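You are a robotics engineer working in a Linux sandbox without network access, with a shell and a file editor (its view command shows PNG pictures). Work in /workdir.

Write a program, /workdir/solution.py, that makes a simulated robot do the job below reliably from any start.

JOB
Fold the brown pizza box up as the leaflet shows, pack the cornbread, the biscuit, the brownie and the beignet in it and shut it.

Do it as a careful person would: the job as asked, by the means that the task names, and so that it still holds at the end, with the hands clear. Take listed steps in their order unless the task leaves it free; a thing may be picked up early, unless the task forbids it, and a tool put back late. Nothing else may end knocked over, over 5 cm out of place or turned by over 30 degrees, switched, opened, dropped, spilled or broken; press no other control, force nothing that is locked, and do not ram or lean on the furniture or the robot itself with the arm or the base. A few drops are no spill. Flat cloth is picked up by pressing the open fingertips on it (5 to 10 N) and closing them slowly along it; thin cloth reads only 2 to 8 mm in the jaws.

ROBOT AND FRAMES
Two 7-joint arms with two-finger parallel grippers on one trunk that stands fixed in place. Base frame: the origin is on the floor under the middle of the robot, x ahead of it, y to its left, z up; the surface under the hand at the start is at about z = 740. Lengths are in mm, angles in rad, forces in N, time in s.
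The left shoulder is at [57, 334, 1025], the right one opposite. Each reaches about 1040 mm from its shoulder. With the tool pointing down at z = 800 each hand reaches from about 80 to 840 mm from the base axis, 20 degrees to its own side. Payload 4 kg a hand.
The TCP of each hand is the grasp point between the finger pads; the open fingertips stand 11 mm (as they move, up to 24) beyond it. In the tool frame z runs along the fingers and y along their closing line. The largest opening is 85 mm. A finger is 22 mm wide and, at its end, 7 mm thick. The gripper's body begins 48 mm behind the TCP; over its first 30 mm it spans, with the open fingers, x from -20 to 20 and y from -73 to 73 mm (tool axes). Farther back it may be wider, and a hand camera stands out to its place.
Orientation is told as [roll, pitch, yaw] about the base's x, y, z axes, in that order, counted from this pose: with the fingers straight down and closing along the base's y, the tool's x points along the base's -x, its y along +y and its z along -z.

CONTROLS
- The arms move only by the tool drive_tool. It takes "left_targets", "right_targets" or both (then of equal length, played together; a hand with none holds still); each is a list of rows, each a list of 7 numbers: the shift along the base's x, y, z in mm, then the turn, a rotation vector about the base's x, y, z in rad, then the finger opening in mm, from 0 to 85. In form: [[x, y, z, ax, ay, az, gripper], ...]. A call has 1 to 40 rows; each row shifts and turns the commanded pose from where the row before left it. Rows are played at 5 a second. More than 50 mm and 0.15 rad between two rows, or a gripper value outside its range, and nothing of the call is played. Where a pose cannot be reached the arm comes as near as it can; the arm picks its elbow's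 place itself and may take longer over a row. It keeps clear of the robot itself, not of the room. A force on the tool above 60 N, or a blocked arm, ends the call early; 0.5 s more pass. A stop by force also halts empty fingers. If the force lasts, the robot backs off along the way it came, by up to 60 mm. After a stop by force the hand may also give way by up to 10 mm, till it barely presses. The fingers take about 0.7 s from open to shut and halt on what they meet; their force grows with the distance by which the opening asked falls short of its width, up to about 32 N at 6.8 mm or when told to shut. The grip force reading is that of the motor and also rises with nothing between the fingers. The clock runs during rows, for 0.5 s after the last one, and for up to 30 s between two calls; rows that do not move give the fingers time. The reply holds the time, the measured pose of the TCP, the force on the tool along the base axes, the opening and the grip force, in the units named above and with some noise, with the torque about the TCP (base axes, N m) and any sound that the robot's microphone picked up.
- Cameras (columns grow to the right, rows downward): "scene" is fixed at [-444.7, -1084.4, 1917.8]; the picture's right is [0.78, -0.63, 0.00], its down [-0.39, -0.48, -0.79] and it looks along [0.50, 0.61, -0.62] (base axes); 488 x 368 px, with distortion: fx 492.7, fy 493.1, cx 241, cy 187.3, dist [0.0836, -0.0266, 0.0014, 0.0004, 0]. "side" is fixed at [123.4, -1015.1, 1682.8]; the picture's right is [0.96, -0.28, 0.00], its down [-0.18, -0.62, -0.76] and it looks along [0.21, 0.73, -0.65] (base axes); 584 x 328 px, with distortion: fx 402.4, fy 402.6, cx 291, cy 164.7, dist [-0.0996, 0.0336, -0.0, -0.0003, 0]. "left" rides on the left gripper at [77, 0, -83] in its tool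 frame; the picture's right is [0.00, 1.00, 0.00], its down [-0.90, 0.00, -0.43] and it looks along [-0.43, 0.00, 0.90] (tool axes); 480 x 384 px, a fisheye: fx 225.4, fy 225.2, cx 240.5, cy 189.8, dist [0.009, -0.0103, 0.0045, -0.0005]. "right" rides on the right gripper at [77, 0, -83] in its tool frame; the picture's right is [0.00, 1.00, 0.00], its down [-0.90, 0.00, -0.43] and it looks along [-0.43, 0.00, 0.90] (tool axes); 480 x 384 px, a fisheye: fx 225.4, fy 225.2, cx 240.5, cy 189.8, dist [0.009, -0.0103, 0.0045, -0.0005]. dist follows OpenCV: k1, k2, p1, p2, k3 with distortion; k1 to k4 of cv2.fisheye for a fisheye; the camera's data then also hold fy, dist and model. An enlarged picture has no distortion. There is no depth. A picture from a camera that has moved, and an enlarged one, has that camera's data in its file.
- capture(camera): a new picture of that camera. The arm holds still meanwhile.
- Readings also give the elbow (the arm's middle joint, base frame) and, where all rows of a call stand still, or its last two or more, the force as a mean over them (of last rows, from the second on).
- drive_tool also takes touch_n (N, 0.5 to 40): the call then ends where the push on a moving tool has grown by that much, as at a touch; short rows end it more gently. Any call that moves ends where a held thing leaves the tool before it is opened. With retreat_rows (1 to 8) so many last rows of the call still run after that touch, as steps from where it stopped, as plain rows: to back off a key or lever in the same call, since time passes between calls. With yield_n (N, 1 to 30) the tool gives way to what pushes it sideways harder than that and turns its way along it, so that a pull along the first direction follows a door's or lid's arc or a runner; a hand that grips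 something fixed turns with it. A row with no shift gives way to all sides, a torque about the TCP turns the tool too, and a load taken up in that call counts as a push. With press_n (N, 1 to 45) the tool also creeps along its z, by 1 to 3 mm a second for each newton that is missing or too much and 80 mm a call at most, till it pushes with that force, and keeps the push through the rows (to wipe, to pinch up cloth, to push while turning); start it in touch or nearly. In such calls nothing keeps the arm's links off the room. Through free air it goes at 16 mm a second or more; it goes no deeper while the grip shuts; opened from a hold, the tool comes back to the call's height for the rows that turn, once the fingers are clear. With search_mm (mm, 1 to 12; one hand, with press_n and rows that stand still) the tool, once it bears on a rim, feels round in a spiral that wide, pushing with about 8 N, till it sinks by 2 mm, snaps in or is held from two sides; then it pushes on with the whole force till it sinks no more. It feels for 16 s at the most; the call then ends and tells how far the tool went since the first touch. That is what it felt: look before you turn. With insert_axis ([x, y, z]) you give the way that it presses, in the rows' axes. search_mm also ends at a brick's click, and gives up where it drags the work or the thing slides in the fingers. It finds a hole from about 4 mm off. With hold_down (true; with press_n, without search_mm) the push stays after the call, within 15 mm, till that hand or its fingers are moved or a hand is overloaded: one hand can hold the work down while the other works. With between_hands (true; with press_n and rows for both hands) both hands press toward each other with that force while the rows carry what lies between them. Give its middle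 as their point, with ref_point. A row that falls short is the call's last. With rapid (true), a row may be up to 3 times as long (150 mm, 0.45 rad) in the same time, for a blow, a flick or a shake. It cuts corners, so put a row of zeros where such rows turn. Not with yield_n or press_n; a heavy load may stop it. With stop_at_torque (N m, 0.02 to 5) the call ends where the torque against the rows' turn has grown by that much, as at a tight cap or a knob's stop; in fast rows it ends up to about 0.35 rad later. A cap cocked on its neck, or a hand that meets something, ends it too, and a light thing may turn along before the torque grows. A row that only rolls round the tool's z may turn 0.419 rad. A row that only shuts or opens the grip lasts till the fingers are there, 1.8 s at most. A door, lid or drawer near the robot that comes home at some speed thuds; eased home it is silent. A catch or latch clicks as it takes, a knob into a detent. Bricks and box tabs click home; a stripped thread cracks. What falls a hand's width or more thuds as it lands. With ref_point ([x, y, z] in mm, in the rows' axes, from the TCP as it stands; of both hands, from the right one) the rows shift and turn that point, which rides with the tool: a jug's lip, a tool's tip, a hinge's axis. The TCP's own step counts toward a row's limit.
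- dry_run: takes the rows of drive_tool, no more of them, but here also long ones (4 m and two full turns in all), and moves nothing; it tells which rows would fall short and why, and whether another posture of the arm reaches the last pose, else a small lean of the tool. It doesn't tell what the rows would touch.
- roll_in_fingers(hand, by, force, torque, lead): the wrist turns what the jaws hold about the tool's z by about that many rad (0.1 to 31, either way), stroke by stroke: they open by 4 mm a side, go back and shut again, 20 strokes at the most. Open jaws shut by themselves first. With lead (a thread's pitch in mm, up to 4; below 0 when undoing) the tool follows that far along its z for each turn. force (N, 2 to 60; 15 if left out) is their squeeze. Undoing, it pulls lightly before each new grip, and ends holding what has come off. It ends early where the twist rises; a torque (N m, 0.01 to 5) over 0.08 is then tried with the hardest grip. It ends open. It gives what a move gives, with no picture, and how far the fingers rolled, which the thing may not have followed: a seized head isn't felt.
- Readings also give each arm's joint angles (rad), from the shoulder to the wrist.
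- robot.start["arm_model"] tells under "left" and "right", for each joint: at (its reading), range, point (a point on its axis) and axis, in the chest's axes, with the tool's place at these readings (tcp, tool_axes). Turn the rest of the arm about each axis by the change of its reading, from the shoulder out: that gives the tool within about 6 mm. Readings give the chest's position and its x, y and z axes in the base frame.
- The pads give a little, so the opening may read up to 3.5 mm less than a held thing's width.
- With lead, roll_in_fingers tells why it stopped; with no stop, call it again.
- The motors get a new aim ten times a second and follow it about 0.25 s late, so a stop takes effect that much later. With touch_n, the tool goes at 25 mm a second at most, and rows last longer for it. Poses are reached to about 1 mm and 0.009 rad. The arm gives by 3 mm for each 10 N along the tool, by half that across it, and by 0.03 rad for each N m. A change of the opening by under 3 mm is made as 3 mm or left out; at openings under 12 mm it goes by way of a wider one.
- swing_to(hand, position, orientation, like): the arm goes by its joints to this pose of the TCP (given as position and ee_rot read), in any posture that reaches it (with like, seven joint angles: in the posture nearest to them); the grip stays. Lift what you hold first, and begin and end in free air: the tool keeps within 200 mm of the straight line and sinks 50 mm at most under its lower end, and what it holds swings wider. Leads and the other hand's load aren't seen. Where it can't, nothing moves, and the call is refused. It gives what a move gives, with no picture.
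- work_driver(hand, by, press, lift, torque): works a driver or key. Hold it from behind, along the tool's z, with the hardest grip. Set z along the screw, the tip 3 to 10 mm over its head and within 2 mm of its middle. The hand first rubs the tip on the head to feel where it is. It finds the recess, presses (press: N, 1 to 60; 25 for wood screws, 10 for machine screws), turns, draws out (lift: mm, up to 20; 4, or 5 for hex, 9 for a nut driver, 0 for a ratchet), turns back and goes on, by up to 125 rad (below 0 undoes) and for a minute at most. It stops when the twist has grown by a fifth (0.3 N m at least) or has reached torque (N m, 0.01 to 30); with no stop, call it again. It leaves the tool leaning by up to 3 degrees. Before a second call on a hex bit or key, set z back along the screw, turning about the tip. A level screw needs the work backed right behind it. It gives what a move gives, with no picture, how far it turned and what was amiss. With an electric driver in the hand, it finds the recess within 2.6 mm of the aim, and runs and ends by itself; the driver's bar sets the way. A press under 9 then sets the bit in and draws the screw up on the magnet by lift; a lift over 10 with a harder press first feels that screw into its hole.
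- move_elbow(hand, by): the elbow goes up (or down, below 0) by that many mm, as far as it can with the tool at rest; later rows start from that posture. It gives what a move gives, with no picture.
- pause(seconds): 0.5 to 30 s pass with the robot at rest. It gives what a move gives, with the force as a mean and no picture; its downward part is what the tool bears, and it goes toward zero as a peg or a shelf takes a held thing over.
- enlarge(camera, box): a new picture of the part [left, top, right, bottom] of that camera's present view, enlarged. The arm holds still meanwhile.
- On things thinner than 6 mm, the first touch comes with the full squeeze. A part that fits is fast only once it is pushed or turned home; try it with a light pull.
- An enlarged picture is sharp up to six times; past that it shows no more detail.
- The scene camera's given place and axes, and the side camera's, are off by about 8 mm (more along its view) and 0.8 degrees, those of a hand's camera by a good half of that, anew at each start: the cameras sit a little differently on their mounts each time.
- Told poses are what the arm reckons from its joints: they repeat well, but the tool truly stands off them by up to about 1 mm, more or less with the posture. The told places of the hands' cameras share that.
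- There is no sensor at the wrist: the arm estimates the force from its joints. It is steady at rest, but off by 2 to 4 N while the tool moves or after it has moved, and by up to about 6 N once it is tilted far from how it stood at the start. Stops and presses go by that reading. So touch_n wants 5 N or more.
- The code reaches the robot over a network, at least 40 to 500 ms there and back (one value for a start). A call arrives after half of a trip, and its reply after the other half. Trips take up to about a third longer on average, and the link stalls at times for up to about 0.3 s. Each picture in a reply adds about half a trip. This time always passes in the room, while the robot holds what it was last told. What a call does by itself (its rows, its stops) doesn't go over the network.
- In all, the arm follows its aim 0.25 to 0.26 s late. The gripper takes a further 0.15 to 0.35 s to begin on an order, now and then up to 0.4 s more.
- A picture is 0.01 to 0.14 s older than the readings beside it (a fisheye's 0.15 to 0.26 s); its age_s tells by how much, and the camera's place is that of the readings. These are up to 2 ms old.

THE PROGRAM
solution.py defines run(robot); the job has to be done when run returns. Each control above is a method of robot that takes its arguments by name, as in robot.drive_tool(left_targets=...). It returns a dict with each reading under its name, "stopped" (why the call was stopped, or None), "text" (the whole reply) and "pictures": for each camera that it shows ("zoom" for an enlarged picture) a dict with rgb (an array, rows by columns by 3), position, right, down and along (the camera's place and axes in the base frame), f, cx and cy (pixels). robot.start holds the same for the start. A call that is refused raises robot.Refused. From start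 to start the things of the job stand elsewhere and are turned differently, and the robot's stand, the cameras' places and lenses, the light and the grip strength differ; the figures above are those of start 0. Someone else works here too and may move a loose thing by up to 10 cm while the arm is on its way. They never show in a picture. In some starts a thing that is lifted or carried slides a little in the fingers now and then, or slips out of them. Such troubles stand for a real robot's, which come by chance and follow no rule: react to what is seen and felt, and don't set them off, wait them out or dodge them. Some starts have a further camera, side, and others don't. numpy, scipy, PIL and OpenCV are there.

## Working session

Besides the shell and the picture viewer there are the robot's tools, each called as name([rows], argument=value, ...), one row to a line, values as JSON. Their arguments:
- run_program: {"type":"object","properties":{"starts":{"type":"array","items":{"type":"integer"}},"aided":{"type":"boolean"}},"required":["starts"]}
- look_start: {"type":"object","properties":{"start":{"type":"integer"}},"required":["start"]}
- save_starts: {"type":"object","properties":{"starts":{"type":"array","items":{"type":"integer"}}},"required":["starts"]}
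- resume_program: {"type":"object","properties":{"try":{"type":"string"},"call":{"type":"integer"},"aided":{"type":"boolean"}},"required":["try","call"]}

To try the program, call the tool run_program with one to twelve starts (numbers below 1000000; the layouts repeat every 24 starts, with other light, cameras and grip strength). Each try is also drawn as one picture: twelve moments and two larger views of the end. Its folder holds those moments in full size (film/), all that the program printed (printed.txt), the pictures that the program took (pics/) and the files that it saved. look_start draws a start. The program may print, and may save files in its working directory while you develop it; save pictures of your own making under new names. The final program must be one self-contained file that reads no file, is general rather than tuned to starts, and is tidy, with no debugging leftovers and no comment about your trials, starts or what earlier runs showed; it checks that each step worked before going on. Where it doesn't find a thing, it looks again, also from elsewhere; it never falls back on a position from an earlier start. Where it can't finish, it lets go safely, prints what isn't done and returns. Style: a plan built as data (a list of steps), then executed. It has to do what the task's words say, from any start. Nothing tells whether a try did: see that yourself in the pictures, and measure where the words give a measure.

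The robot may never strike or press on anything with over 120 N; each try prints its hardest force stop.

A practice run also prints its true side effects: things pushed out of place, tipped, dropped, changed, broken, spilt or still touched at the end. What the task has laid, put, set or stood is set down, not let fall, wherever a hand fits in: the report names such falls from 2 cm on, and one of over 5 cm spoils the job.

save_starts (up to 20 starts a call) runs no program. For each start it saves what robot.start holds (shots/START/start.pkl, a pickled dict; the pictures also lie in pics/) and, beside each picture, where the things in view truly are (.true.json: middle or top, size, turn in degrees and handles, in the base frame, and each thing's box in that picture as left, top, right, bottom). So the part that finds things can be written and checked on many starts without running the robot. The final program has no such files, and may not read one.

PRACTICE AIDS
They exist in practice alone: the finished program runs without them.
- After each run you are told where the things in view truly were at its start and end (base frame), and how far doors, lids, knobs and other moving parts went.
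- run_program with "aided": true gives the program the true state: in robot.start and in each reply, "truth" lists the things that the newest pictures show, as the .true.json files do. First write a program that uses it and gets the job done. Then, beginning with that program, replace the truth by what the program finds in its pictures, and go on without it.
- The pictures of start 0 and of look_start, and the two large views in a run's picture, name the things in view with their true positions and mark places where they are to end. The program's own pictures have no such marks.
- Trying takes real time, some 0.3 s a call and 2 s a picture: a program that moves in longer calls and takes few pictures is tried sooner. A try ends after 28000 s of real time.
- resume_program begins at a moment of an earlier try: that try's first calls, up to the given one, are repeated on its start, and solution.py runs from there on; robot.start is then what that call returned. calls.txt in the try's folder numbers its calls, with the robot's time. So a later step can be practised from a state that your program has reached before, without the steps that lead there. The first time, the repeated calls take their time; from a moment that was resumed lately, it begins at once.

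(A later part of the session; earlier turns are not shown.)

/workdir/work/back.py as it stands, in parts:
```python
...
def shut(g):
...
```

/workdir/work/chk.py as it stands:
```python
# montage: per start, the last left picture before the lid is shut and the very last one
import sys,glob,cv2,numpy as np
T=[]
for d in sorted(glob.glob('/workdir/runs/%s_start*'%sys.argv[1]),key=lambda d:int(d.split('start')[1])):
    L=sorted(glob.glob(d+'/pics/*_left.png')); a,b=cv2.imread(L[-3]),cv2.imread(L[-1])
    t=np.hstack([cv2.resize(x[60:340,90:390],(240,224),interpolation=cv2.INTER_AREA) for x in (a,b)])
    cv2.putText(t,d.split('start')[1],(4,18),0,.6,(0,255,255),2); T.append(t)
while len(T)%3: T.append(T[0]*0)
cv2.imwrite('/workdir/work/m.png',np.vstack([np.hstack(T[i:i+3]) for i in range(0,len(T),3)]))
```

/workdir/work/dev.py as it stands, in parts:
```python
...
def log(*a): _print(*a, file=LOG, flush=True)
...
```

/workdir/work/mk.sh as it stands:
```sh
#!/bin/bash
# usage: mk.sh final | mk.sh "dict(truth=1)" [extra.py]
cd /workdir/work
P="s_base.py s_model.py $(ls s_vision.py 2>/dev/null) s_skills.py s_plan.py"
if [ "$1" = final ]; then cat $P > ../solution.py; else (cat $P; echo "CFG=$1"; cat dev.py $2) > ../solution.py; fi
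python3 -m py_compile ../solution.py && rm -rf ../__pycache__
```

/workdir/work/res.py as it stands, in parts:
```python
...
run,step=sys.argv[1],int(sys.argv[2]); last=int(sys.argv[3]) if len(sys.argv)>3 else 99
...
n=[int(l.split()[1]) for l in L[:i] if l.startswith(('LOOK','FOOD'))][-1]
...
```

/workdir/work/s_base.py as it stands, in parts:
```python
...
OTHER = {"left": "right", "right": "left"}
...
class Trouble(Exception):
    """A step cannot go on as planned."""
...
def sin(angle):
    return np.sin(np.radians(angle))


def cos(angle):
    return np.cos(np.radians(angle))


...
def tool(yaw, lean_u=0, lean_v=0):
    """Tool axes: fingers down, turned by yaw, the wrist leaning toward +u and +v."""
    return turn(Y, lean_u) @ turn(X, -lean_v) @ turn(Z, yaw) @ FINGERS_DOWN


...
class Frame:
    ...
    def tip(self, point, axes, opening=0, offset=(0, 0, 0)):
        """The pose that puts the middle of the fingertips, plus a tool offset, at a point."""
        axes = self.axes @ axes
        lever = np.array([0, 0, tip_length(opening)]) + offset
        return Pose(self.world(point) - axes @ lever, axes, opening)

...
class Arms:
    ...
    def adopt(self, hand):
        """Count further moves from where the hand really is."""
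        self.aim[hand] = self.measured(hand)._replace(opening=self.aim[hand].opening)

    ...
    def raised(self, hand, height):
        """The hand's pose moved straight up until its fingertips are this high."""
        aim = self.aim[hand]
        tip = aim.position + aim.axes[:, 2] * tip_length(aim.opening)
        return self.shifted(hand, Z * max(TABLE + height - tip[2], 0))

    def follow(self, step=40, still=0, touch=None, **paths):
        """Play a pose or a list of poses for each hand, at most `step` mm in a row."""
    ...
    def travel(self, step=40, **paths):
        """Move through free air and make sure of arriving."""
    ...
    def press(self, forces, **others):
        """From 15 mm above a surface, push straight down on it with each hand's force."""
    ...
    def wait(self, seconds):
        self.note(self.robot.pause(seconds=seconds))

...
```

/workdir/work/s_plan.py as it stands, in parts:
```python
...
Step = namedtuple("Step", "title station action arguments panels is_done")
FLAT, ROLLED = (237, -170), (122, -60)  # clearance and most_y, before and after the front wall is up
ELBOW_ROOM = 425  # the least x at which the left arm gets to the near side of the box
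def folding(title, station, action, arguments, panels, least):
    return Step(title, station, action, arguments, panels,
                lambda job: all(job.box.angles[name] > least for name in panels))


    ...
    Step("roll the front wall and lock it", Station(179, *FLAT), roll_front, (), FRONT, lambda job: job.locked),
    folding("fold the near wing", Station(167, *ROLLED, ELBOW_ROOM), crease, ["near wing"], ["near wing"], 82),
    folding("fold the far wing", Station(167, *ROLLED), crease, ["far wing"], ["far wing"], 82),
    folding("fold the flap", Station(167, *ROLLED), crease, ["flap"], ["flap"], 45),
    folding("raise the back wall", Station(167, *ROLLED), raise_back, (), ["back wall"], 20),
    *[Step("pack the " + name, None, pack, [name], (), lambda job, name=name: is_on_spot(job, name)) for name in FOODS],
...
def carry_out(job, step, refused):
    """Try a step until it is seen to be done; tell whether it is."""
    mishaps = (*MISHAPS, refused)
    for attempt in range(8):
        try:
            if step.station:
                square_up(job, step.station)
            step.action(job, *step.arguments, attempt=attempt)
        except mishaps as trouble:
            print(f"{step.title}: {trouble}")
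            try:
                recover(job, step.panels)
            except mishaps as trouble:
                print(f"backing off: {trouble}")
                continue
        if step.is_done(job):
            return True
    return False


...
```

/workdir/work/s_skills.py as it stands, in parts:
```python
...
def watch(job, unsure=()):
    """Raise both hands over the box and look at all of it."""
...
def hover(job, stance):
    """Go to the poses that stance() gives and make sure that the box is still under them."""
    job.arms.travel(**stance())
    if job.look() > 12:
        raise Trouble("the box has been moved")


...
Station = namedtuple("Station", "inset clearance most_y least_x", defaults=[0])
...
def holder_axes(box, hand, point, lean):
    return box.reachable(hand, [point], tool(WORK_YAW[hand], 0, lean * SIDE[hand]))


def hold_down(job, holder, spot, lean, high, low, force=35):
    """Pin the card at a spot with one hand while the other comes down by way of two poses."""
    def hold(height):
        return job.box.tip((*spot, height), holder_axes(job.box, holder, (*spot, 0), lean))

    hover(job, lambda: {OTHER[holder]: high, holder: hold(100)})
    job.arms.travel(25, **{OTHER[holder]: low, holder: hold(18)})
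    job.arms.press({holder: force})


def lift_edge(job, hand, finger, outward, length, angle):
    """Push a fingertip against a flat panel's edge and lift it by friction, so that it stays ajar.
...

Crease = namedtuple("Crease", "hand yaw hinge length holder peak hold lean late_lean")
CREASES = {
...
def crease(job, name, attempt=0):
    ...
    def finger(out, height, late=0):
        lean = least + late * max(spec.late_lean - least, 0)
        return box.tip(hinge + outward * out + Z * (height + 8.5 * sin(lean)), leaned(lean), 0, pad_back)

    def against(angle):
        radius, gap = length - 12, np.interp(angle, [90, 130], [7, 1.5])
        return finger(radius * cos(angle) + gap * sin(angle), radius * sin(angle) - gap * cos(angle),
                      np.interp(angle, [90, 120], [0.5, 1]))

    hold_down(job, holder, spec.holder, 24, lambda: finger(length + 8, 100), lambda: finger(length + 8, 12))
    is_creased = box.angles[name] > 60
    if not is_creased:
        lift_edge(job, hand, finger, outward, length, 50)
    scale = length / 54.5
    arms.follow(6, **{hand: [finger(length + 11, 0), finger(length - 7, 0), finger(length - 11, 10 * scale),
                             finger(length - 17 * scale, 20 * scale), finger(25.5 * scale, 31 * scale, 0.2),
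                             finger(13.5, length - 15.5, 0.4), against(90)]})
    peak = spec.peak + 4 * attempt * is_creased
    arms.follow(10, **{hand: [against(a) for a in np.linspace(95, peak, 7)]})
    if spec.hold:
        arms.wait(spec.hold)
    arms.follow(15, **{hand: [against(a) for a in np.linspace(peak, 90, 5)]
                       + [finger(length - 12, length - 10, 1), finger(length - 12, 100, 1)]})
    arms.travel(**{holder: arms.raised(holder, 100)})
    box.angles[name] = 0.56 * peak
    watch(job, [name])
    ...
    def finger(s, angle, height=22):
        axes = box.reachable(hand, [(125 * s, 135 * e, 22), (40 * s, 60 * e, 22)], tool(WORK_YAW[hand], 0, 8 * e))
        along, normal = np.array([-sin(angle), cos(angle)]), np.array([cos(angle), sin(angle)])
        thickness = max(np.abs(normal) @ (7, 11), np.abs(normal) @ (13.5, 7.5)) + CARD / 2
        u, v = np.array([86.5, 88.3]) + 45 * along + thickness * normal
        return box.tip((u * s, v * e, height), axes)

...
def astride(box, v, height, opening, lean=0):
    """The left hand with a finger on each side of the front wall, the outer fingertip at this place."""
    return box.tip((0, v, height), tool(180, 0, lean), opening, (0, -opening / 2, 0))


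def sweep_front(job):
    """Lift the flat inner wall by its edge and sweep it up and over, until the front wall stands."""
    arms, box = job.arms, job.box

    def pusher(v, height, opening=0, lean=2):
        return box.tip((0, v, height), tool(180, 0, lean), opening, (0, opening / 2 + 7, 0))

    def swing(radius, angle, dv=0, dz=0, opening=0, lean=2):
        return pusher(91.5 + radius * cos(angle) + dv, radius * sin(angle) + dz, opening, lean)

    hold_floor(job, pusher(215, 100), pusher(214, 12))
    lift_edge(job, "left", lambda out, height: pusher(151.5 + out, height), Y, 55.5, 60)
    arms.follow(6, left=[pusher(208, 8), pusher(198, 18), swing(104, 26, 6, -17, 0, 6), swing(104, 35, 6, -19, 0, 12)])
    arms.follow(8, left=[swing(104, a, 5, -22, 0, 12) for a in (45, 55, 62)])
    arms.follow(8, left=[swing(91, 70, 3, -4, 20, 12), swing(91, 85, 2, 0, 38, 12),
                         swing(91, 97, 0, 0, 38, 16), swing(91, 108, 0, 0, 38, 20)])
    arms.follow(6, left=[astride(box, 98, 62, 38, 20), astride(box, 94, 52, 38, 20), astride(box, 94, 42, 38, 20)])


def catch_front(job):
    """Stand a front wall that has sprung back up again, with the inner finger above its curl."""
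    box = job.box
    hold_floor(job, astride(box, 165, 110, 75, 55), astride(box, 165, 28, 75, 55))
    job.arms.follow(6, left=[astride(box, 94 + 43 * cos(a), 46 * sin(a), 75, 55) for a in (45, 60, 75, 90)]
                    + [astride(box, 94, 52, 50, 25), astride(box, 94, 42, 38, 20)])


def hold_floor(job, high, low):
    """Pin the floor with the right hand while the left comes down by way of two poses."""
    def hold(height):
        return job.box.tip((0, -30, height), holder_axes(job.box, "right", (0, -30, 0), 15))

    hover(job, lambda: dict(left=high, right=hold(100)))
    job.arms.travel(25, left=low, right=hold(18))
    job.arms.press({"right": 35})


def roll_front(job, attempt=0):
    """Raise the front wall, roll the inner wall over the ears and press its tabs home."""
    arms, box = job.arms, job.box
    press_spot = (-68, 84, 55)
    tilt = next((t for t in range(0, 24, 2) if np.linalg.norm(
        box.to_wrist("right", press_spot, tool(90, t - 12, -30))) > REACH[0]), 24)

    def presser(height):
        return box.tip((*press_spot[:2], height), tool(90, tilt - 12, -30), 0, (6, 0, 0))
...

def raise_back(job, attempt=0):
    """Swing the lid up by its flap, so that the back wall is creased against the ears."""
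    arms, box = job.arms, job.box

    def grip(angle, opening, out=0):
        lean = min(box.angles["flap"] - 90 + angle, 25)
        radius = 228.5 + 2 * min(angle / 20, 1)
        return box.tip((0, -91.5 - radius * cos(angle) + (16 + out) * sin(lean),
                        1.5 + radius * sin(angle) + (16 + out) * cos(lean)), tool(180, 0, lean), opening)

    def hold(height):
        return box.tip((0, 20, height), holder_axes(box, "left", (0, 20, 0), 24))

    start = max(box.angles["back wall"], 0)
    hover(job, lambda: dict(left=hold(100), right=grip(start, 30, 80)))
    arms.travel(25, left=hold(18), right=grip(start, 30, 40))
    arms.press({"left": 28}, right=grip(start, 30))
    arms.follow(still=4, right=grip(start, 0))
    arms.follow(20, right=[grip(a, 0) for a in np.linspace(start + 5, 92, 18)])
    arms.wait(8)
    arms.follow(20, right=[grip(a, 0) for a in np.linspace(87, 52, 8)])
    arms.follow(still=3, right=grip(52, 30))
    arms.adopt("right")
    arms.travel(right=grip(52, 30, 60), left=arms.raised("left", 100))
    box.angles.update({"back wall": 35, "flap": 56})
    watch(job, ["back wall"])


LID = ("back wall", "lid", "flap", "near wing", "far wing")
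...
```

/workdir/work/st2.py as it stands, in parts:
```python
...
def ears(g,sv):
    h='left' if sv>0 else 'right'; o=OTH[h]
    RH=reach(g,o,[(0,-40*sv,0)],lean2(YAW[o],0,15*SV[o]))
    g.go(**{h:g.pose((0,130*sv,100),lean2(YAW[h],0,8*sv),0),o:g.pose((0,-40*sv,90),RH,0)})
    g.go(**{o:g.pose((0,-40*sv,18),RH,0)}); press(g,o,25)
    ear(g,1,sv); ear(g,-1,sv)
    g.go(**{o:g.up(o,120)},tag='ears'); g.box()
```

```bash
cd /workdir/work; python3 - <<'EOF'
def sub(f,a,b):
    s=open(f).read(); assert s.count(a)==1,(f,a,s.count(a)); open(f,'w').write(s.replace(a,b))
f='s_skills.py'
sub(f,'''def hold_down(job, holder, spot, lean, high, low, force=35):
    """Pin the card at a spot with one hand while the other comes down by way of two poses."""
    def hold(height):
        return job.box.tip((*spot, height), holder_axes(job.box, holder, (*spot, 0), lean))

    hover(job, lambda: {OTHER[holder]: high, holder: hold(100)})
    job.arms.travel(25, **{OTHER[holder]: low, holder: hold(18)})
    job.arms.press({holder: force})
''','''def hold_down(job, holder, spot, approach, lean=24, force=35):
    """Pin the card at a spot with one hand while the other comes down through approach(height)."""
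    def hold(height):
        return job.box.tip((*spot, height), holder_axes(job.box, holder, (*spot, 0), lean))

    hover(job, lambda: {OTHER[holder]: approach(100), holder: hold(100)})
    job.arms.travel(25, **{OTHER[holder]: approach(12), holder: hold(18)})
    job.arms.press({holder: force})
''')
sub(f,'hold_down(job, holder, spec.holder, 24, lambda: finger(length + 8, 100), lambda: finger(length + 8, 12))','hold_down(job, holder, spec.holder, lambda height: finger(length + 8, height))')
sub(f,'hold_floor(job, pusher(215, 100), pusher(214, 12))','hold_down(job, "right", (0, -30), lambda height: pusher(214, height), lean=15)')
sub(f,'hold_floor(job, astride(box, 165, 110, 75, 55), astride(box, 165, 28, 75, 55))','hold_down(job, "right", (0, -30), lambda height: astride(box, 165, height + 16, 75, 55), lean=15)')
s=open(f).read(); i=s.index('def hold_floor'); j=s.index('def roll_front'); open(f,'w').write(s[:i]+s[j:])
sub(f,'''def raise_back(job, attempt=0):
    """Swing the lid up by its flap, so that the back wall is creased against the ears."""
''','''def fold_back(job, attempt=0):
    """Get a fingertip under the flat lid and swing it up, until the back wall stands against the ears."""
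    arms, box = job.arms, job.box

    def at_edge(out, height):
        return box.tip((0, -320 - out, height), tool(180, 0, -2), 0, (0, -7, 0))

    def behind(angle):
        radius = np.interp(angle, [2, 45, 90], [258, 245, 190])
        return box.tip((0, -91.5 - radius * cos(angle), radius * sin(angle)),
                       tool(180, 0, np.interp(angle, [2, 20], [-25, -40])), 0, (0, -7, 0))

    if box.angles["flap"] < 18:
        hold_down(job, "left", (0, -215), lambda height: at_edge(54, height))
        lift_edge(job, "right", at_edge, -Y, 45.5, 55)
        arms.travel(left=arms.raised("left", 100))
        box.angles["flap"] = 24
    hold_down(job, "left", (0, 20), lambda height: at_edge(60, height), force=28)
    arms.follow(6, right=[at_edge(58, 1), at_edge(42, 1)])
    arms.follow(12, right=[behind(a) for a in np.linspace(3, 90, 30)])
    arms.wait(1)
    arms.follow(20, right=[behind(a) for a in np.linspace(85, 10, 16)])
    arms.travel(right=[at_edge(90, 45), at_edge(90, 200)])
    arms.travel(left=arms.raised("left", 100))
    box.angles["back wall"] = 26
    watch(job, ["back wall", "flap"])


def lay_lid_back(job, attempt=0):
    """Press the lid, which has sprung part of the way back, down on the table to fold its edges there."""
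    arms, box = job.arms, job.box

    def on_lid(angle, gap):
        return box.tip((0, -91.5 - 150 * cos(angle) + gap * sin(angle), 150 * sin(angle) + gap * cos(angle)),
                       tool(180, 0, -5))

    start = box.angles["back wall"]
    hold_down(job, "left", (0, 20), lambda height: on_lid(start, height + 25), force=28)
    arms.follow(12, right=[on_lid(start, 5)] + [on_lid(a, 5) for a in np.linspace(start, 0, 8)] + [on_lid(0, 0)])
    arms.wait(8)
    arms.follow(12, right=[on_lid(a, 5) for a in (0, 10, 20)])
    box.angles["back wall"] = 5
    watch(job, ["back wall", "flap"])


def raise_back(job, attempt=0):
    """Swing the lid up by its flap and hold the back wall against the ears, so that the lid stays up."""
''')
f='s_plan.py'
sub(f,'''    folding("fold the near wing"''','''    folding("fold the back wall up", Station(167, *ROLLED, ELBOW_ROOM), fold_back, (), ["back wall"], 15),
    Step("lay the lid back", None, lay_lid_back, (), ["back wall"], lambda job: job.box.angles["back wall"] < 12),
    folding("fold the near wing"''')
EOF
sed -i 's/    for attempt in range(8):/    for attempt in range(8):/' s_plan.py
cat >> dev.py <<'EOF'
if CFG.get('tries'):
    _carry=lambda job,step,refused,_c=_carry: _c(job,step._replace(is_done=lambda j,n=[0]: (n.__setitem__(0,n[0]+1), step.is_done(j) or (n[0]>=CFG['tries'] and (log('GIVE UP'),sys.exit())))[1]),refused)
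EOF
python3 res.py 057_start89 6 12 "tries=2,fine=6"; python3 smoke.py
```

```text
resume 057_start89 call 177 t 347.9
The box is folded, packed and shut.
172 calls
```

resume_program(try="057_start89", call=177, aided=true)

```text
start 89: the program ran to its end; ended at 663 s after 170 calls; force stops 0; side effects: none; picture: runs/060_start89/film.png
truly, at the start (base frame, mm): brown pizza box middle [509.0, -154.0, 741.0], turned 161.0 degrees; cornbread middle [466.0, 164.0, 764.0], turned 94.0 degrees; brown pizza box inside top [508.0, -156.0, 743.0], turned 161.0 degrees; biscuit middle [466.0, 249.0, 765.0], turned 90.0 degrees; brownie middle [381.0, 164.0, 762.0], turned 87.0 degrees; beignet middle [381.0, 249.0, 764.0], turned 97.0 degrees; box leaflet middle [632.0, 291.0, 873.0], turned -87.0 degrees; blue serving board middle [424.0, 206.0, 745.0], turned 90.0 degrees; brown pizza box right side middle [401.0, -116.0, 741.0], turned to -0.0 degrees (shut 90.0, open 0.0); brown pizza box right back ear middle [362.0, -227.0, 741.0], turned to 0.0 degrees (shut 90.0, open 0.0); brown pizza box back wall middle [469.0, -267.0, 741.0], turned to -0.0 degrees (shut 90.0, open 0.0); brown pizza box right front ear middle [441.0, -5.0, 741.0], turned to -0.0 degrees (shut 90.0, open 0.0); brown pizza box front wall middle [549.0, -42.0, 741.0], turned to -0.0 degrees (shut 90.0, open 0.0); brown pizza box inner wall middle [569.0, 16.0, 741.0], turned to -0.0 degrees (shut 90.0, open 0.0); brown pizza box wall top middle [559.0, -13.0, 741.0], turned to -0.0 degrees (shut 90.0, open 0.0); brown pizza box left side middle [617.0, -192.0, 741.0], turned to -0.0 degrees (shut 90.0, open 0.0)
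truly, at the end (base frame, mm): brown pizza box middle [473.0, -60.0, 741.0], turned 179.0 degrees; cornbread middle [466.0, 164.0, 764.0], turned 94.0 degrees; brown pizza box inside top [473.0, -61.0, 743.0], turned 179.0 degrees; biscuit middle [466.0, 249.0, 765.0], turned 90.0 degrees; brownie middle [381.0, 164.0, 762.0], turned 87.0 degrees; beignet middle [381.0, 249.0, 764.0], turned 97.0 degrees; brown pizza box lid flap middle [470.0, -305.0, 927.0], turned to 51.4 degrees (shut 90.0, open 0.0); brown pizza box wall top middle [474.0, 29.0, 797.0], turned to 84.7 degrees (shut 90.0, open 0.0); brown pizza box inner wall middle [474.0, 25.0, 770.0], turned to 94.5 degrees (shut 90.0, open 0.0); brown pizza box front wall middle [474.0, 32.0, 769.0], turned to 89.5 degrees (shut 90.0, open 0.0); brown pizza box left front ear middle [531.0, 28.0, 770.0], turned to 89.8 degrees (shut 90.0, open 0.0); brown pizza box right side middle [386.0, -59.0, 769.0], turned to 88.9 degrees (shut 90.0, open 0.0); brown pizza box left side middle [560.0, -61.0, 769.0], turned to 88.9 degrees (shut 90.0, open 0.0); brown pizza box right back ear middle [414.0, -150.0, 770.0], turned to 84.2 degrees (shut 90.0, open 0.0); brown pizza box left back ear middle [530.0, -152.0, 770.0], turned to 84.2 degrees (shut 90.0, open 0.0); brown pizza box back wall middle [472.0, -174.0, 757.0], turned to 34.9 degrees (shut 90.0, open 0.0)
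truly, parts that move: brown pizza box right side turns from 90 (shut) to 0 (open) degrees: -0 at the start, -0 to 89.7 on the way, 88.9 at the end; brown pizza box right back ear turns from 90 (shut) to 0 (open) degrees: 0 at the start, 0 to 88.8 on the way, 84.2 at the end; brown pizza box back wall turns from 90 (shut) to 0 (open) degrees: -0 at the start, -0.1 to 79.5 on the way, 34.9 at the end; brown pizza box right front ear turns from 90 (shut) to 0 (open) degrees: -0 at the start, -0 to 89.6 on the way, 89.6 at the end; brown pizza box front wall turns from 90 (shut) to 0 (open) degrees: -0 at the start, -0 to 89.5 on the way, 89.5 at the end; brown pizza box inner wall turns from 90 (shut) to 0 (open) degrees: -0 at the start, -0 to 94.5 on the way, 94.5 at the end; brown pizza box wall top turns from 90 (shut) to 0 (open) degrees: -0 at the start, -0 to 93 on the way, 84.7 at the end; brown pizza box left side turns from 90 (shut) to 0 (open) degrees: -0 at the start, -0 to 89.7 on the way, 88.9 at the end
The box is folded, packed and shut.
```

```bash
cd /workdir/work; grep -v "^      lE" ../runs/060_start89/log.txt | sed -n '14,125p' | sed -E 's/ w0\/[0-9]+//g; s/lE\[.*j7 -?[0-9.]+ //' | grep -v "tra watch\|tra hover" | cut -c1-150
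```

```text
 t368 pre drag:735 l[-0,30,3] F[-1,1,6] e[0,-1,3] r[1,-270,3] F[-0,-1,8] e[1,1,3] | 
 t369 pre drag:735 l[-1,30,3] F[-1,1,10] e[1,-1,6] r[1,-270,3] F[-1,-1,12] e[1,1,4] | 
 t371 dra drag:736 l[-9,53,4] F[0,-3,7] e[2,-3,6] r[-3,-247,3] F[0,-3,8] e[3,-2,4] | box(471,-63,741,0,0)
LOOK 4 [469.7 -62.7  -0. ] err [-0.5 -0.9 -0. ] 
LOOK 5 [470.4 -61.9   0. ] err [ 0.2 -0.   0.1] 
 t381 tra hold_down:765 r[-0,-381,11] F[-0,0,1] l[0,-215,18] F[0,0,-0] | 
 t382 pre hold_down:766 l[1,-216,7] F[-1,3,7] e[1,-1,5] | 
 t384 pre hold_down:766 l[1,-216,6] F[-3,4,20] e[2,-4,17] | 
 t385 pre hold_down:766 l[1,-216,6] F[-3,5,30] e[4,-6,27] | 
 t386 lif lift_edge:774 l[1,-216,6] F[-3,9,31] e[4,-3,27] | 
 t388 lif lift_edge:776 r[1,-379,-1] F[0,1,6] e[0,0,4] | 
 t390 lif lift_edge:778 r[1,-371,-1] F[-0,-17,4] e[1,-11,4] | box(470,-62,742,0,0)
 t392 lif lift_edge:779 r[1,-365,21] F[-0,-16,4] e[1,-9,3] | flap28
 t394 lif lift_edge:779 r[1,-347,40] F[-2,-8,11] e[1,-5,6] | flap60
 t396 lif lift_edge:782 r[0,-384,10] F[0,-1,2] | flap27
 t398 tra fold_back:966 l[-4,-212,101] F[1,1,-0] | box(470,-61,742,0,0)
LOOK 6 [469.5 -61.9  -0.2] err [-0.3 -1.1 -0.2] nfe90
 t402 tra hold_down:765 r[-1,-387,11] F[2,-1,2] l[-0,20,17] F[0,1,-1] | 
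 t404 pre hold_down:766 l[1,20,7] F[-2,4,11] e[1,-0,6] | box(470,-61,741,0,0)
 t405 pre hold_down:766 l[1,20,7] F[-4,5,27] e[2,-2,15] | 
 t407  fold_back:969 r[0,-372,2] F[1,-5,2] e[0,-3,1] | flap29
 t410  fold_back:970 r[0,-338,74] F[-0,-1,-0] | flap35 lid8
 t413  fold_back:970 r[-0,-297,142] F[2,-0,0] | fbe80 flap37 lid22
 t416  fold_back:970 r[-0,-234,186] F[-1,-2,0] | flap39 lid47
 t419  fold_back:970 r[-0,-162,197] F[-1,-1,2] | flap35 lid73
 t421  fold_back:970 r[-1,-97,186] F[1,-2,1] | flap32 lid96
 t422  fold_back:971 l[1,19,7] F[-3,5,26] | 
 t425  fold_back:972 r[-0,-210,192] F[3,-1,-1] | flap29 lid64
 t428  fold_back:972 r[1,-313,121] F[1,-1,0] | box(471,-61,741,0,0) flap28 lid42
 t431  fold_back:972 r[-0,-349,42] F[-1,-0,1] | BW1
 t433 tra fold_back:973 r[0,-416,201] F[-0,0,-0] | 
 t435 tra fold_back:974 l[-1,21,100] F[1,0,-2] | BW0 box(470,-61,741,0,0)
LOOK 7 [471.5 -61.6   0. ] err [ 1.3 -1.  -0.1] BW=34 flap=39 lid41
  -> True {'FR': 89, 'WT': 90, 'IW': 90, 'BW': 34, 'flap': 39, 'NW': 88, 'nbe': 83, 'nfe': 90, 'FW': 91, 'fbe': 84, 'ffe': 90}
===== 7 lay the lid back t437.9 real 221
LOOK 8 [471.9 -62.7  -0.1] err [ 1.7 -2.1 -0.2] ffe90
 t443 tra hold_down:765 r[0,-196,114] F[-0,-1,1] l[-0,19,18] F[-0,0,0] | 
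 t445 pre hold_down:766 l[0,19,7] F[-2,4,12] e[0,-0,6] | 
 t446 pre hold_down:766 l[0,19,7] F[-4,5,26] e[1,-1,13] | 
 t449  lay_lid_back:989 r[-0,-235,42] F[0,0,0] | lid22
 t451  lay_lid_back:989 r[0,-242,2] F[0,-0,5] | lid0
 t460  lay_lid_back:990 l[1,19,7] F[-3,4,26] r[0,-242,2] F[0,-0,5] | 
 t462  lay_lid_back:991 r[0,-231,56] F[0,1,0] | lid2
LOOK 9 [470.4 -61.7  -0. ] err [ 0.8 -1.3 -0.3] BW=2 flap=33 
  -> True {'FR': 89, 'WT': 90, 'IW': 90, 'flap': 33, 'NW': 89, 'nbe': 83, 'nfe': 90, 'FW': 90, 'fbe': 84, 'ffe': 90}
===== 8 fold the near wing t466.9 real 295
LOOK 10 [467.8 -62.1   0.4] err [-1.8 -1.7  0.1] 
 t473 tra hold_down:765 l[-143,-222,13] F[1,-0,0] r[20,-245,18] F[1,-1,-1] | 
 t474 pre hold_down:766 r[20,-245,6] F[1,-0,11] e[0,-0,5] | lid0
 t476 pre hold_down:766 r[20,-245,6] F[-3,-0,34] e[1,-0,16] | 
 t477 lif lift_edge:774 r[20,-245,6] F[2,-0,33] e[4,-0,16] | 
 t478 lif lift_edge:776 l[-142,-223,2] F[-1,3,8] e[-0,-0,5] | 
 t480 lif lift_edge:778 l[-133,-224,1] F[-13,3,9] e[-11,-2,5] | 
 t482 lif lift_edge:779 l[-129,-223,15] F[-11,-0,-3] e[-11,-1,-3] | box(472,-60,742,0,0) nwg18
 t484 lif lift_edge:779 l[-117,-223,34] F[-11,3,2] e[-10,-1,1] | nwg45
 t487 lif lift_edge:782 l[-146,-223,9] F[0,1,-0] | nwg18
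 t491  crease:825 l[-100,-224,33] F[-5,-2,-2] e[-3,-2,-2] | nwg83
 t493  crease:829 l[-60,-224,18] F[-4,1,3] | nwg152
 t501  crease:831 l[-59,-224,17] F[-4,1,3] r[21,-245,6] F[3,1,33] | nwg154
 t504  crease:832 l[-123,-223,102] F[0,0,-2] | nwg91
 t506 tra crease:834 r[16,-245,100] F[1,1,1] | box(471,-60,742,0,0) lid2
LOOK 11 [471.2 -61.3  -0.4] err [-0.2 -0.9 -0.1] nwg=93 
  -> True {'FR': 89, 'WT': 90, 'IW': 90, 'flap': 32, 'NW': 89, 'nwg': 93, 'nbe': 83, 'nfe': 90, 'FW': 90, 'fbe': 84, 'ffe': 90}
===== 9 fold the far wing t510.3 real 403
LOOK 12 [473.8 -61.3  -0.8] err [ 2.4 -0.9 -0.5] 
 t516 tra hold_down:765 r[142,-250,11] F[2,-0,-0] l[-20,-230,17] F[1,0,-0] | 
 t518 pre hold_down:766 l[-20,-231,7] F[0,3,8] e[1,-0,7] | box(471,-61,742,0,0) lid0
 t520 pre hold_down:766 l[-19,-231,7] F[-1,5,20] e[2,-3,19] | 
 t521 pre hold_down:766 l[-19,-231,7] F[-2,5,29] e[4,-6,27] | 
 t522 lif lift_edge:774 l[-19,-231,6] F[-6,7,31] e[0,-6,27] | 
 t524 lif lift_edge:776 r[142,-250,-1] F[-3,-0,8] e[-0,0,4] | 
 t526 lif lift_edge:778 r[133,-250,-0] F[17,-0,-0] e[11,-0,4] | box(472,-61,742,0,0)
 t528 lif lift_edge:779 r[127,-250,22] F[14,-1,1] e[9,-0,4] | fwg29
 t529 lif lift_edge:779 r[114,-251,37] F[9,-1,5] e[7,-1,5] | fwg54
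 t532 lif lift_edge:782 r[147,-250,9] F[1,2,2] | fwg24
 t536  crease:825 r[98,-251,35] F[3,-0,-2] | fwg86
 t538  crease:829 r[61,-250,21] F[3,1,4] e[1,-0,3] | fwg148
 t547  crease:831 l[-19,-232,6] F[-5,6,31] r[61,-250,20] F[2,1,4] | IW87 fwg149
 t550  crease:832 r[123,-251,103] F[0,0,-0] | fwg88
 t552 tra crease:834 l[-20,-224,101] F[1,-0,-1] | box(472,-59,742,0,0) lid2
LOOK 13 [471.7 -60.   -0.4] err [ 0.1 -1.4 -0.1] fwg=90 
  -> True {'FR': 89, 'WT': 90, 'IW': 90, 'flap': 32, 'NW': 90, 'nwg': 93, 'nbe': 83, 'nfe': 90, 'FW': 89, 'fwg': 90, 'fbe': 84, 'ffe': 90}
===== 10 fold the flap t555.0 real 496
LOOK 14 [473.8 -61.3  -0.7] err [ 2.  -2.7 -0.5] 
 t561 tra hold_down:765 r[-0,-380,12] F[1,0,1] l[1,-214,19] F[1,-0,-0] | 
 t563 pre hold_down:766 l[1,-215,7] F[-1,2,7] e[0,-1,5] | lid0
 t565 pre hold_down:766 l[1,-215,7] F[-2,4,20] e[2,-3,17] | 
 t566 pre hold_down:766 l[1,-215,7] F[-3,5,31] e[4,-6,27] | 
 t567 lif lift_edge:774 l[1,-215,6] F[-4,9,32] e[4,-2,27] | 
 t569 lif lift_edge:776 r[-0,-380,-1] F[-1,-3,7] e[-0,-0,4] | 
 t571 lif lift_edge:778 r[1,-371,0] F[0,-19,7] e[1,-11,5] | flap29
 t572 lif lift_edge:779 r[-0,-355,17] F[-0,-1,-2] | fbe79 flap58
 t574 lif lift_edge:779 r[-0,-344,32] F[1,-3,-1] | flap74
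 t576 lif lift_edge:782 r[-1,-384,9] F[1,0,1] | flap35
 t578 lif lift_edge:776 r[-0,-380,-1] F[-1,-1,8] e[-0,-1,4] | 
 t580 lif lift_edge:778 r[0,-366,-0] F[0,-9,8] e[-0,-8,5] | flap39
```

```bash
cd /workdir/work
python3 - <<'EOF'
def sub(f,a,b):
    s=open(f).read(); assert s.count(a)==1,(f,a,s.count(a)); open(f,'w').write(s.replace(a,b))
f='s_skills.py'
s=open(f).read(); i=s.index('def fold_back'); j=s.index('LID = (')
new='''def lift_flap(job):
    """Set the flat flap ajar, just enough to take hold of it."""
    def finger(out, height):
        return job.box.tip((0, -320 - out, height), tool(180, 0, -2), 0, (0, -7, 0))

    hold_down(job, "left", (0, -215), lambda height: finger(54, height))
    lift_edge(job, "right", finger, -Y, 45.5, 60)
    job.box.angles["flap"] = 30
    watch(job, ["flap"])


def raise_back(job, seconds, attempt=0):
    """Swing the lid up by its flap and hold the back wall against the ears for a while."""
    arms, box = job.arms, job.box
    if box.angles["flap"] < AJAR:
        lift_flap(job)
    start, flap = box.angles["back wall"], box.angles["flap"]
    if flap < AJAR:
        raise Trouble("the flap does not stay ajar")
    bend, depth = max(45 - flap, 0), np.interp(flap, [30, 50], [26, 16])  # to keep the hand off the table

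    def grip(angle, opening, out=0):
        lean = min(flap + bend - 90 + angle, 25)
        slant, radius = lean - bend * (opening > 0), 228.5 + 3 * min(angle / 20, 1)
        return box.tip((0, -91.5 - radius * cos(angle) + (depth + out) * sin(slant),
                        1.5 + radius * sin(angle) + (depth + out) * cos(slant)), tool(180, 0, lean), opening)

    hold_down(job, "left", (0, 20), lambda height: grip(start, 30, 35 + height / 2), force=28)
    arms.follow(8, right=grip(start, 30))
    arms.follow(still=4, right=grip(start, 0))
    arms.follow(20, right=[grip(a, 0) for a in np.linspace(start + 5, 92, 18)])
    arms.wait(seconds)
    arms.follow(20, right=[grip(a, 0) for a in np.linspace(87, 52, 8)])
    arms.follow(still=3, right=grip(52, 30))
    arms.adopt("right")
    arms.travel(right=grip(52, 30, 60), left=arms.raised("left", 100))
    box.angles.update({"back wall": 33, "flap": min(flap, 56)})
    watch(job, ["back wall"])


def lay_lid_back(job, attempt=0):
    """Press the lid, which has sprung most of the way back, down on the table to fold its edges there."""
    arms, box = job.arms, job.box
    start = box.angles["back wall"]

    def finger(angle, gap):
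        return box.tip((0, -91.5 - 150 * cos(angle) + gap * sin(angle), 150 * sin(angle) + gap * cos(angle)),
                       tool(180, 0, -5))

    hold_down(job, "left", (0, 20), lambda height: finger(start, height + 25), force=28)
    arms.follow(12, right=[finger(a, 5) for a in np.linspace(start, 0, 8)] + [finger(0, 0)])
    arms.wait(8)
    arms.follow(12, right=[finger(a, 5) for a in (0, 10, 20)])
    box.angles["back wall"] = 5
    watch(job, ["back wall"])


'''
open(f,'w').write(s[:i]+new+s[j:])
sub(f,'''    is_creased = box.angles[name] > 60
    if not is_creased:
''','''    if box.angles[name] < AJAR:
''')
sub(f,'4 * attempt * is_creased','4 * attempt * (box.angles[name] > 60)')
sub(f,'''Crease = namedtuple(''','''AJAR = 20  # from this angle on a fingertip gets under a panel
Crease = namedtuple(''')
f='s_plan.py'
sub(f,'fold_back, (), ["back wall"], 15)','raise_back, [1], ["back wall"], 15)')
sub(f,'folding("raise the back wall", Station(167, *ROLLED), raise_back, (), ["back wall"], 20)','folding("raise the lid again", Station(167, *ROLLED), raise_back, [8], ["back wall"], 20)')
EOF
cat > lv.sh <<'EOF'
#!/bin/bash
# compact log view: lv.sh RUN [from-step] [to-step]
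awk -v a=${2:-0} -v b=${3:-99} '/^=====/{s=$2} s>=a&&s<=b' /workdir/runs/$1/log.txt | grep -v "^      lE\|tra watch\|tra hover\|pre hold_down\|drag:" | sed -E 's/ w0\/[0-9]+//g; s/lE\[.*j7 -?[0-9.]+ //; s/^  -> (True|False).*/  -> \1/' | cut -c1-160
EOF
chmod +x lv.sh; python3 res.py 057_start89 6 12 "tries=2,fine=6"; python3 smoke.py
```

```text
resume 057_start89 call 177 t 347.9
The box is folded, packed and shut.
155 calls
```

resume_program(try="057_start89", call=177, aided=true)

```text
start 89: the program ran to its end; ended at 620 s after 152 calls; force stops 0; side effects: none; picture: runs/061_start89/film.png
truly, at the start (base frame, mm): brown pizza box middle [509.0, -154.0, 741.0], turned 161.0 degrees; cornbread middle [466.0, 164.0, 764.0], turned 94.0 degrees; brown pizza box inside top [508.0, -156.0, 743.0], turned 161.0 degrees; biscuit middle [466.0, 249.0, 765.0], turned 90.0 degrees; brownie middle [381.0, 164.0, 762.0], turned 87.0 degrees; beignet middle [381.0, 249.0, 764.0], turned 97.0 degrees; box leaflet middle [632.0, 291.0, 873.0], turned -87.0 degrees; blue serving board middle [424.0, 206.0, 745.0], turned 90.0 degrees; brown pizza box right side middle [401.0, -116.0, 741.0], turned to -0.0 degrees (shut 90.0, open 0.0); brown pizza box right back ear middle [362.0, -227.0, 741.0], turned to 0.0 degrees (shut 90.0, open 0.0); brown pizza box back wall middle [469.0, -267.0, 741.0], turned to -0.0 degrees (shut 90.0, open 0.0); brown pizza box right front ear middle [441.0, -5.0, 741.0], turned to -0.0 degrees (shut 90.0, open 0.0); brown pizza box front wall middle [549.0, -42.0, 741.0], turned to -0.0 degrees (shut 90.0, open 0.0); brown pizza box inner wall middle [569.0, 16.0, 741.0], turned to -0.0 degrees (shut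 90.0, open 0.0); brown pizza box wall top middle [559.0, -13.0, 741.0], turned to -0.0 degrees (shut 90.0, open 0.0); brown pizza box left side middle [617.0, -192.0, 741.0], turned to -0.0 degrees (shut 90.0, open 0.0)
truly, at the end (base frame, mm): brown pizza box middle [472.0, -60.0, 741.0], turned 179.0 degrees; cornbread middle [466.0, 164.0, 764.0], turned 94.0 degrees; brown pizza box inside top [472.0, -62.0, 743.0], turned 179.0 degrees; biscuit middle [466.0, 249.0, 765.0], turned 90.0 degrees; brownie middle [381.0, 164.0, 762.0], turned 87.0 degrees; beignet middle [381.0, 249.0, 764.0], turned 97.0 degrees; brown pizza box lid flap middle [468.0, -325.0, 911.0], turned to 52.8 degrees (shut 90.0, open 0.0); brown pizza box wall top middle [474.0, 28.0, 797.0], turned to 81.6 degrees (shut 90.0, open 0.0); brown pizza box inner wall middle [474.0, 24.0, 770.0], turned to 97.6 degrees (shut 90.0, open 0.0); brown pizza box front wall middle [474.0, 32.0, 769.0], turned to 89.6 degrees (shut 90.0, open 0.0); brown pizza box left front ear middle [532.0, 27.0, 770.0], turned to 89.9 degrees (shut 90.0, open 0.0); brown pizza box left side middle [560.0, -62.0, 769.0], turned to 88.7 degrees (shut 90.0, open 0.0); brown pizza box right side middle [385.0, -59.0, 769.0], turned to 88.7 degrees (shut 90.0, open 0.0); brown pizza box left back ear middle [529.0, -152.0, 770.0], turned to 84.1 degrees (shut 90.0, open 0.0); brown pizza box right back ear middle [413.0, -150.0, 770.0], turned to 84.1 degrees (shut 90.0, open 0.0); brown pizza box back wall middle [470.0, -174.0, 758.0], turned to 35.3 degrees (shut 90.0, open 0.0)
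truly, parts that move: brown pizza box right side turns from 90 (shut) to 0 (open) degrees: -0 at the start, -0 to 89.7 on the way, 88.7 at the end; brown pizza box right back ear turns from 90 (shut) to 0 (open) degrees: 0 at the start, 0 to 89.1 on the way, 84.1 at the end; brown pizza box back wall turns from 90 (shut) to 0 (open) degrees: -0 at the start, -0.1 to 84.4 on the way, 35.3 at the end; brown pizza box right front ear turns from 90 (shut) to 0 (open) degrees: -0 at the start, -0 to -0 on the way, -0 at the end; brown pizza box front wall turns from 90 (shut) to 0 (open) degrees: -0 at the start, -0 to 89.6 on the way, 89.6 at the end; brown pizza box inner wall turns from 90 (shut) to 0 (open) degrees: -0 at the start, -0 to 97.6 on the way, 97.6 at the end; brown pizza box wall top turns from 90 (shut) to 0 (open) degrees: -0 at the start, -0 to 93 on the way, 81.6 at the end; brown pizza box left side turns from 90 (shut) to 0 (open) degrees: -0 at the start, -0 to 89.7 on the way, 88.7 at the end
The box is folded, packed and shut.
```

```bash
cd /workdir/work; ls ../runs | tail -3; ./lv.sh 061_start89 6 7; ./lv.sh 061_start89 10 11
```

```text
059_start99
060_start89
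061_start89
===== 6 fold the back wall up t347.9 real 0
LOOK 1 [ 481.9 -172.4   -1. ] err [ 0.3 -0.8 -0.1] 
LOOK 2 [475.1 -83.7  -0.5] err [-0.5 -1.1 -0.2] 
LOOK 3 [475.6 -83.3  -0.6] err [-0.  -0.7 -0.3] 
LOOK 4 [470.2 -62.8  -0.1] err [-0.6 -0.8 -0.1] 
LOOK 5 [470.8 -62.1   0. ] err [ 0.  0. -0.] 
 t380 tra hold_down:765 r[-1,-380,13] F[1,0,-2] l[1,-215,19] F[-1,-0,-1] | 
 t386 lif lift_edge:774 l[1,-216,7] F[-5,11,32] e[3,-3,27] | box(471,-63,741,0,0)
 t387 lif lift_edge:776 r[0,-379,-1] F[0,-1,7] e[0,0,4] | 
 t390 lif lift_edge:778 r[1,-371,-1] F[-0,-15,6] e[1,-11,4] | 
 t391 lif lift_edge:779 r[1,-365,20] F[-0,-16,3] e[1,-9,3] | flap27
 t393 lif lift_edge:779 r[1,-348,39] F[-1,-11,11] e[1,-6,5] | box(471,-63,742,0,0) flap59
 t394 lif lift_edge:779 r[1,-344,41] F[-2,-10,11] e[1,-5,5] | flap65
 t396 lif lift_edge:782 r[0,-384,9] F[0,-1,1] | flap30
LOOK 6 [469.7 -62.6  -0.1] err [-0.5 -0.8 -0.1] flap=31 
LOOK 7 [470.2 -62.9  -0.2] err [ 0.  -1.1 -0.2] 
 t408 tra hold_down:765 r[-0,-376,36] F[1,-1,0] w30/0 l[-0,20,17] F[-1,0,0] | 
 t413  raise_back:979 r[-0,-342,15] F[0,0,0] w30/0 | 
 t414  raise_back:980 r[-1,-336,19] F[1,3,1] w3/30 | flap44
 t418  raise_back:981 r[-1,-293,142] F[1,6,-6] w3/30 e[-1,4,-2] | BW19 FW89 IW88 NW89 WT91 box(471,-64,741,0,0) fbe80 flap40 lid16
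 t421  raise_back:981 r[-1,-194,226] F[2,3,-7] w3/30 e[-1,1,-3] | BW51 IW96 WT84 box(471,-65,742,0,0) fbe86 lid14 nbe86
 t424  raise_back:981 r[-1,-74,254] F[2,-1,-9] w3/30 | BW83 box(471,-65,743,0,1) fbe89 flap19 lid11 nbe89
 t425  raise_back:982 l[2,16,8] F[-4,0,27] | 
 t428  raise_back:983 r[-1,-191,230] F[-1,4,-8] w3/30 | BW57 box(472,-65,742,0,1) fbe87 flap40 lid7 nbe87
 t430  raise_back:983 r[-1,-228,209] F[2,6,-8] w3/30 | BW49 box(472,-65,742,0,0) fbe86 lid6 nbe86
 t431  raise_back:984 r[-1,-238,209] F[-1,0,0] w30/0 | BW43 box(472,-65,741,0,0) fbe85 flap32 lid8 nbe85
 t433 tra raise_back:986 r[-0,-243,268] F[-1,2,-1] w30/0 l[-1,21,100] F[-1,0,-1] | BW28 box(471,-64,741,0,0) fbe83 flap30 lid6 nbe83
LOOK 8 [472.  -65.1  -0.5] err [ 0.8 -1.1 -0.5] BW=33 ffe90
  -> True
===== 7 lay the lid back t435.6 real 191
LOOK 9 [472.3 -65.   -0.7] err [ 1.  -1.1 -0.7] 
 t441 tra hold_down:765 r[-0,-198,112] F[-0,-1,-1] l[0,20,17] F[-0,0,-0] | 
 t447  lay_lid_back:1001 r[-1,-238,30] F[1,-1,0] | lid4
 t449  lay_lid_back:1001 r[-0,-241,2] F[-1,0,5] | lid0
 t458  lay_lid_back:1002 l[1,20,7] F[-4,4,24] r[-0,-241,2] F[-1,-0,5] | box(472,-64,741,0,0)
 t460  lay_lid_back:1003 r[0,-231,57] F[-0,1,-1] | lid2
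LOOK 10 [471.1 -65.2  -0.3] err [-0.1 -1.2 -0.3] BW=2 
  -> True
===== 10 fold the flap t550.0 real 425
LOOK 15 [473.7 -63.8  -1.1] err [ 1.5 -1.7 -0.3] 
 t556 tra hold_down:765 r[-0,-380,12] F[2,-1,-0] l[0,-214,18] F[-0,-1,0] | 
 t565  crease:825 r[-0,-335,33] F[-0,-2,-2] | flap86
 t567  crease:829 r[0,-311,30] F[-1,-2,3] | box(473,-63,742,-1,0) flap119
 t570  crease:832 r[0,-361,101] F[1,-1,-0] | flap60
 t572 tra crease:834 l[-4,-209,100] F[1,-0,-1] | box(472,-59,741,-1,0) lid2
LOOK 16 [471.  -59.6  -1.1] err [-0.6 -1.  -0.1] flap=62 
  -> True
===== 11 raise the lid again t576.2 real 489
LOOK 17 [472.  -61.   -1.2] err [ 0.4 -2.4 -0.2] 
 t583 tra hold_down:765 r[1,-346,60] F[1,-1,0] w30/0 l[0,20,17] F[2,-1,-0] | 
 t588  raise_back:979 r[-1,-328,25] F[0,-2,0] w30/0 | 
 t590  raise_back:980 r[-1,-325,24] F[2,4,1] w3/30 | flap61 lid2
 t593  raise_back:981 r[-1,-283,139] F[0,5,-5] w3/30 e[-1,4,-2] | box(472,-60,741,-1,0) flap58 lid12
 t596  raise_back:981 r[-0,-192,218] F[-1,3,-7] w3/30 | IW98 WT82 box(473,-61,741,-1,0) fbe86 flap50 lid10 nbe86
 t599  raise_back:981 r[-0,-77,245] F[-1,-1,-8] w3/29 | BW84 box(473,-61,742,-1,0) fbe89 flap20
 t608  raise_back:982 l[1,18,7] F[-2,0,29] r[0,-77,245] F[1,-1,-8] w3/30 | 
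 t611  raise_back:983 r[0,-192,219] F[-1,6,-9] w3/30 | fbe87 flap50 lid6 nbe87
 t612  raise_back:983 r[0,-224,199] F[1,9,-5] w3/30 e[0,3,0] | box(473,-62,741,-1,0) fbe86 flap58 lid5 nbe86
 t615  raise_back:984 r[-0,-228,198] F[-1,1,2] w30/0 | fbe85 flap55 lid6 nbe85
 t616 tra raise_back:986 r[-0,-203,253] F[0,0,1] w30/0 l[-2,22,100] F[1,1,-1] | BW35 box(472,-60,741,-1,0) fbe84 flap53 nbe84
LOOK 18 [474.5 -60.9  -1.3] err [ 2.1 -0.5 -0.3] BW=40 
  -> True
PRINT The box is folded, packed and shut.
```

```bash
cd /workdir/work
python3 - <<'EOF'
def sub(f,a,b):
    s=open(f).read(); assert s.count(a)==1,(f,a,s.count(a)); open(f,'w').write(s.replace(a,b))
f='s_skills.py'
sub(f,'np.linspace(start + 5, 92, 18)','np.linspace(start + 5, 96, 19)')
sub(f,'np.linspace(87, 52, 8)','np.linspace(91, 52, 9)')
sub(f,'''    if box.angles["flap"] < AJAR:
        lift_flap''','''    if box.angles["flap"] < AJAR + 4 * attempt:
        lift_flap''')
EOF
./mk.sh "dict()"; python3 smoke.py; cat ov.py | head -30
```

```text
The box is folded, packed and shut.
373 calls
# overview of a run: prints, reach problems, stops, panel angles after each step
import sys,re,glob
for f in sorted(glob.glob(f'/workdir/runs/{sys.argv[1]}*/log.txt')):
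    L=open(f).read().split('\n'); o=[]; step=''
    for i,l in enumerate(L):
        if l.startswith('====='): step=l.split()[1]
        if 'out of reach' in l: o.append(f"{step}:L{i+1}:reach")
        elif '!stopped' in l: o.append(f"{step}:L{i+1}:{'left' if 'left the tool' in l else 'STOP'}")
    txt='\n'.join(L)
    print(f.split('/')[-2],'drags',len(re.findall(r' dra drag',txt)),'regrip',len(re.findall(r'set let_go.*\n.*set grasp',txt)),'maxgrip',max([0]+[int(x) for x in re.findall(r'hol holds.*? w\d+/(\d+)',txt)]),*[m for m in re.findall(r'(?:LOOK.*?\] )((?:FW|NW|nwg|fwg|flap|BW|lid)=\d+)',txt)],*o[:12])
```

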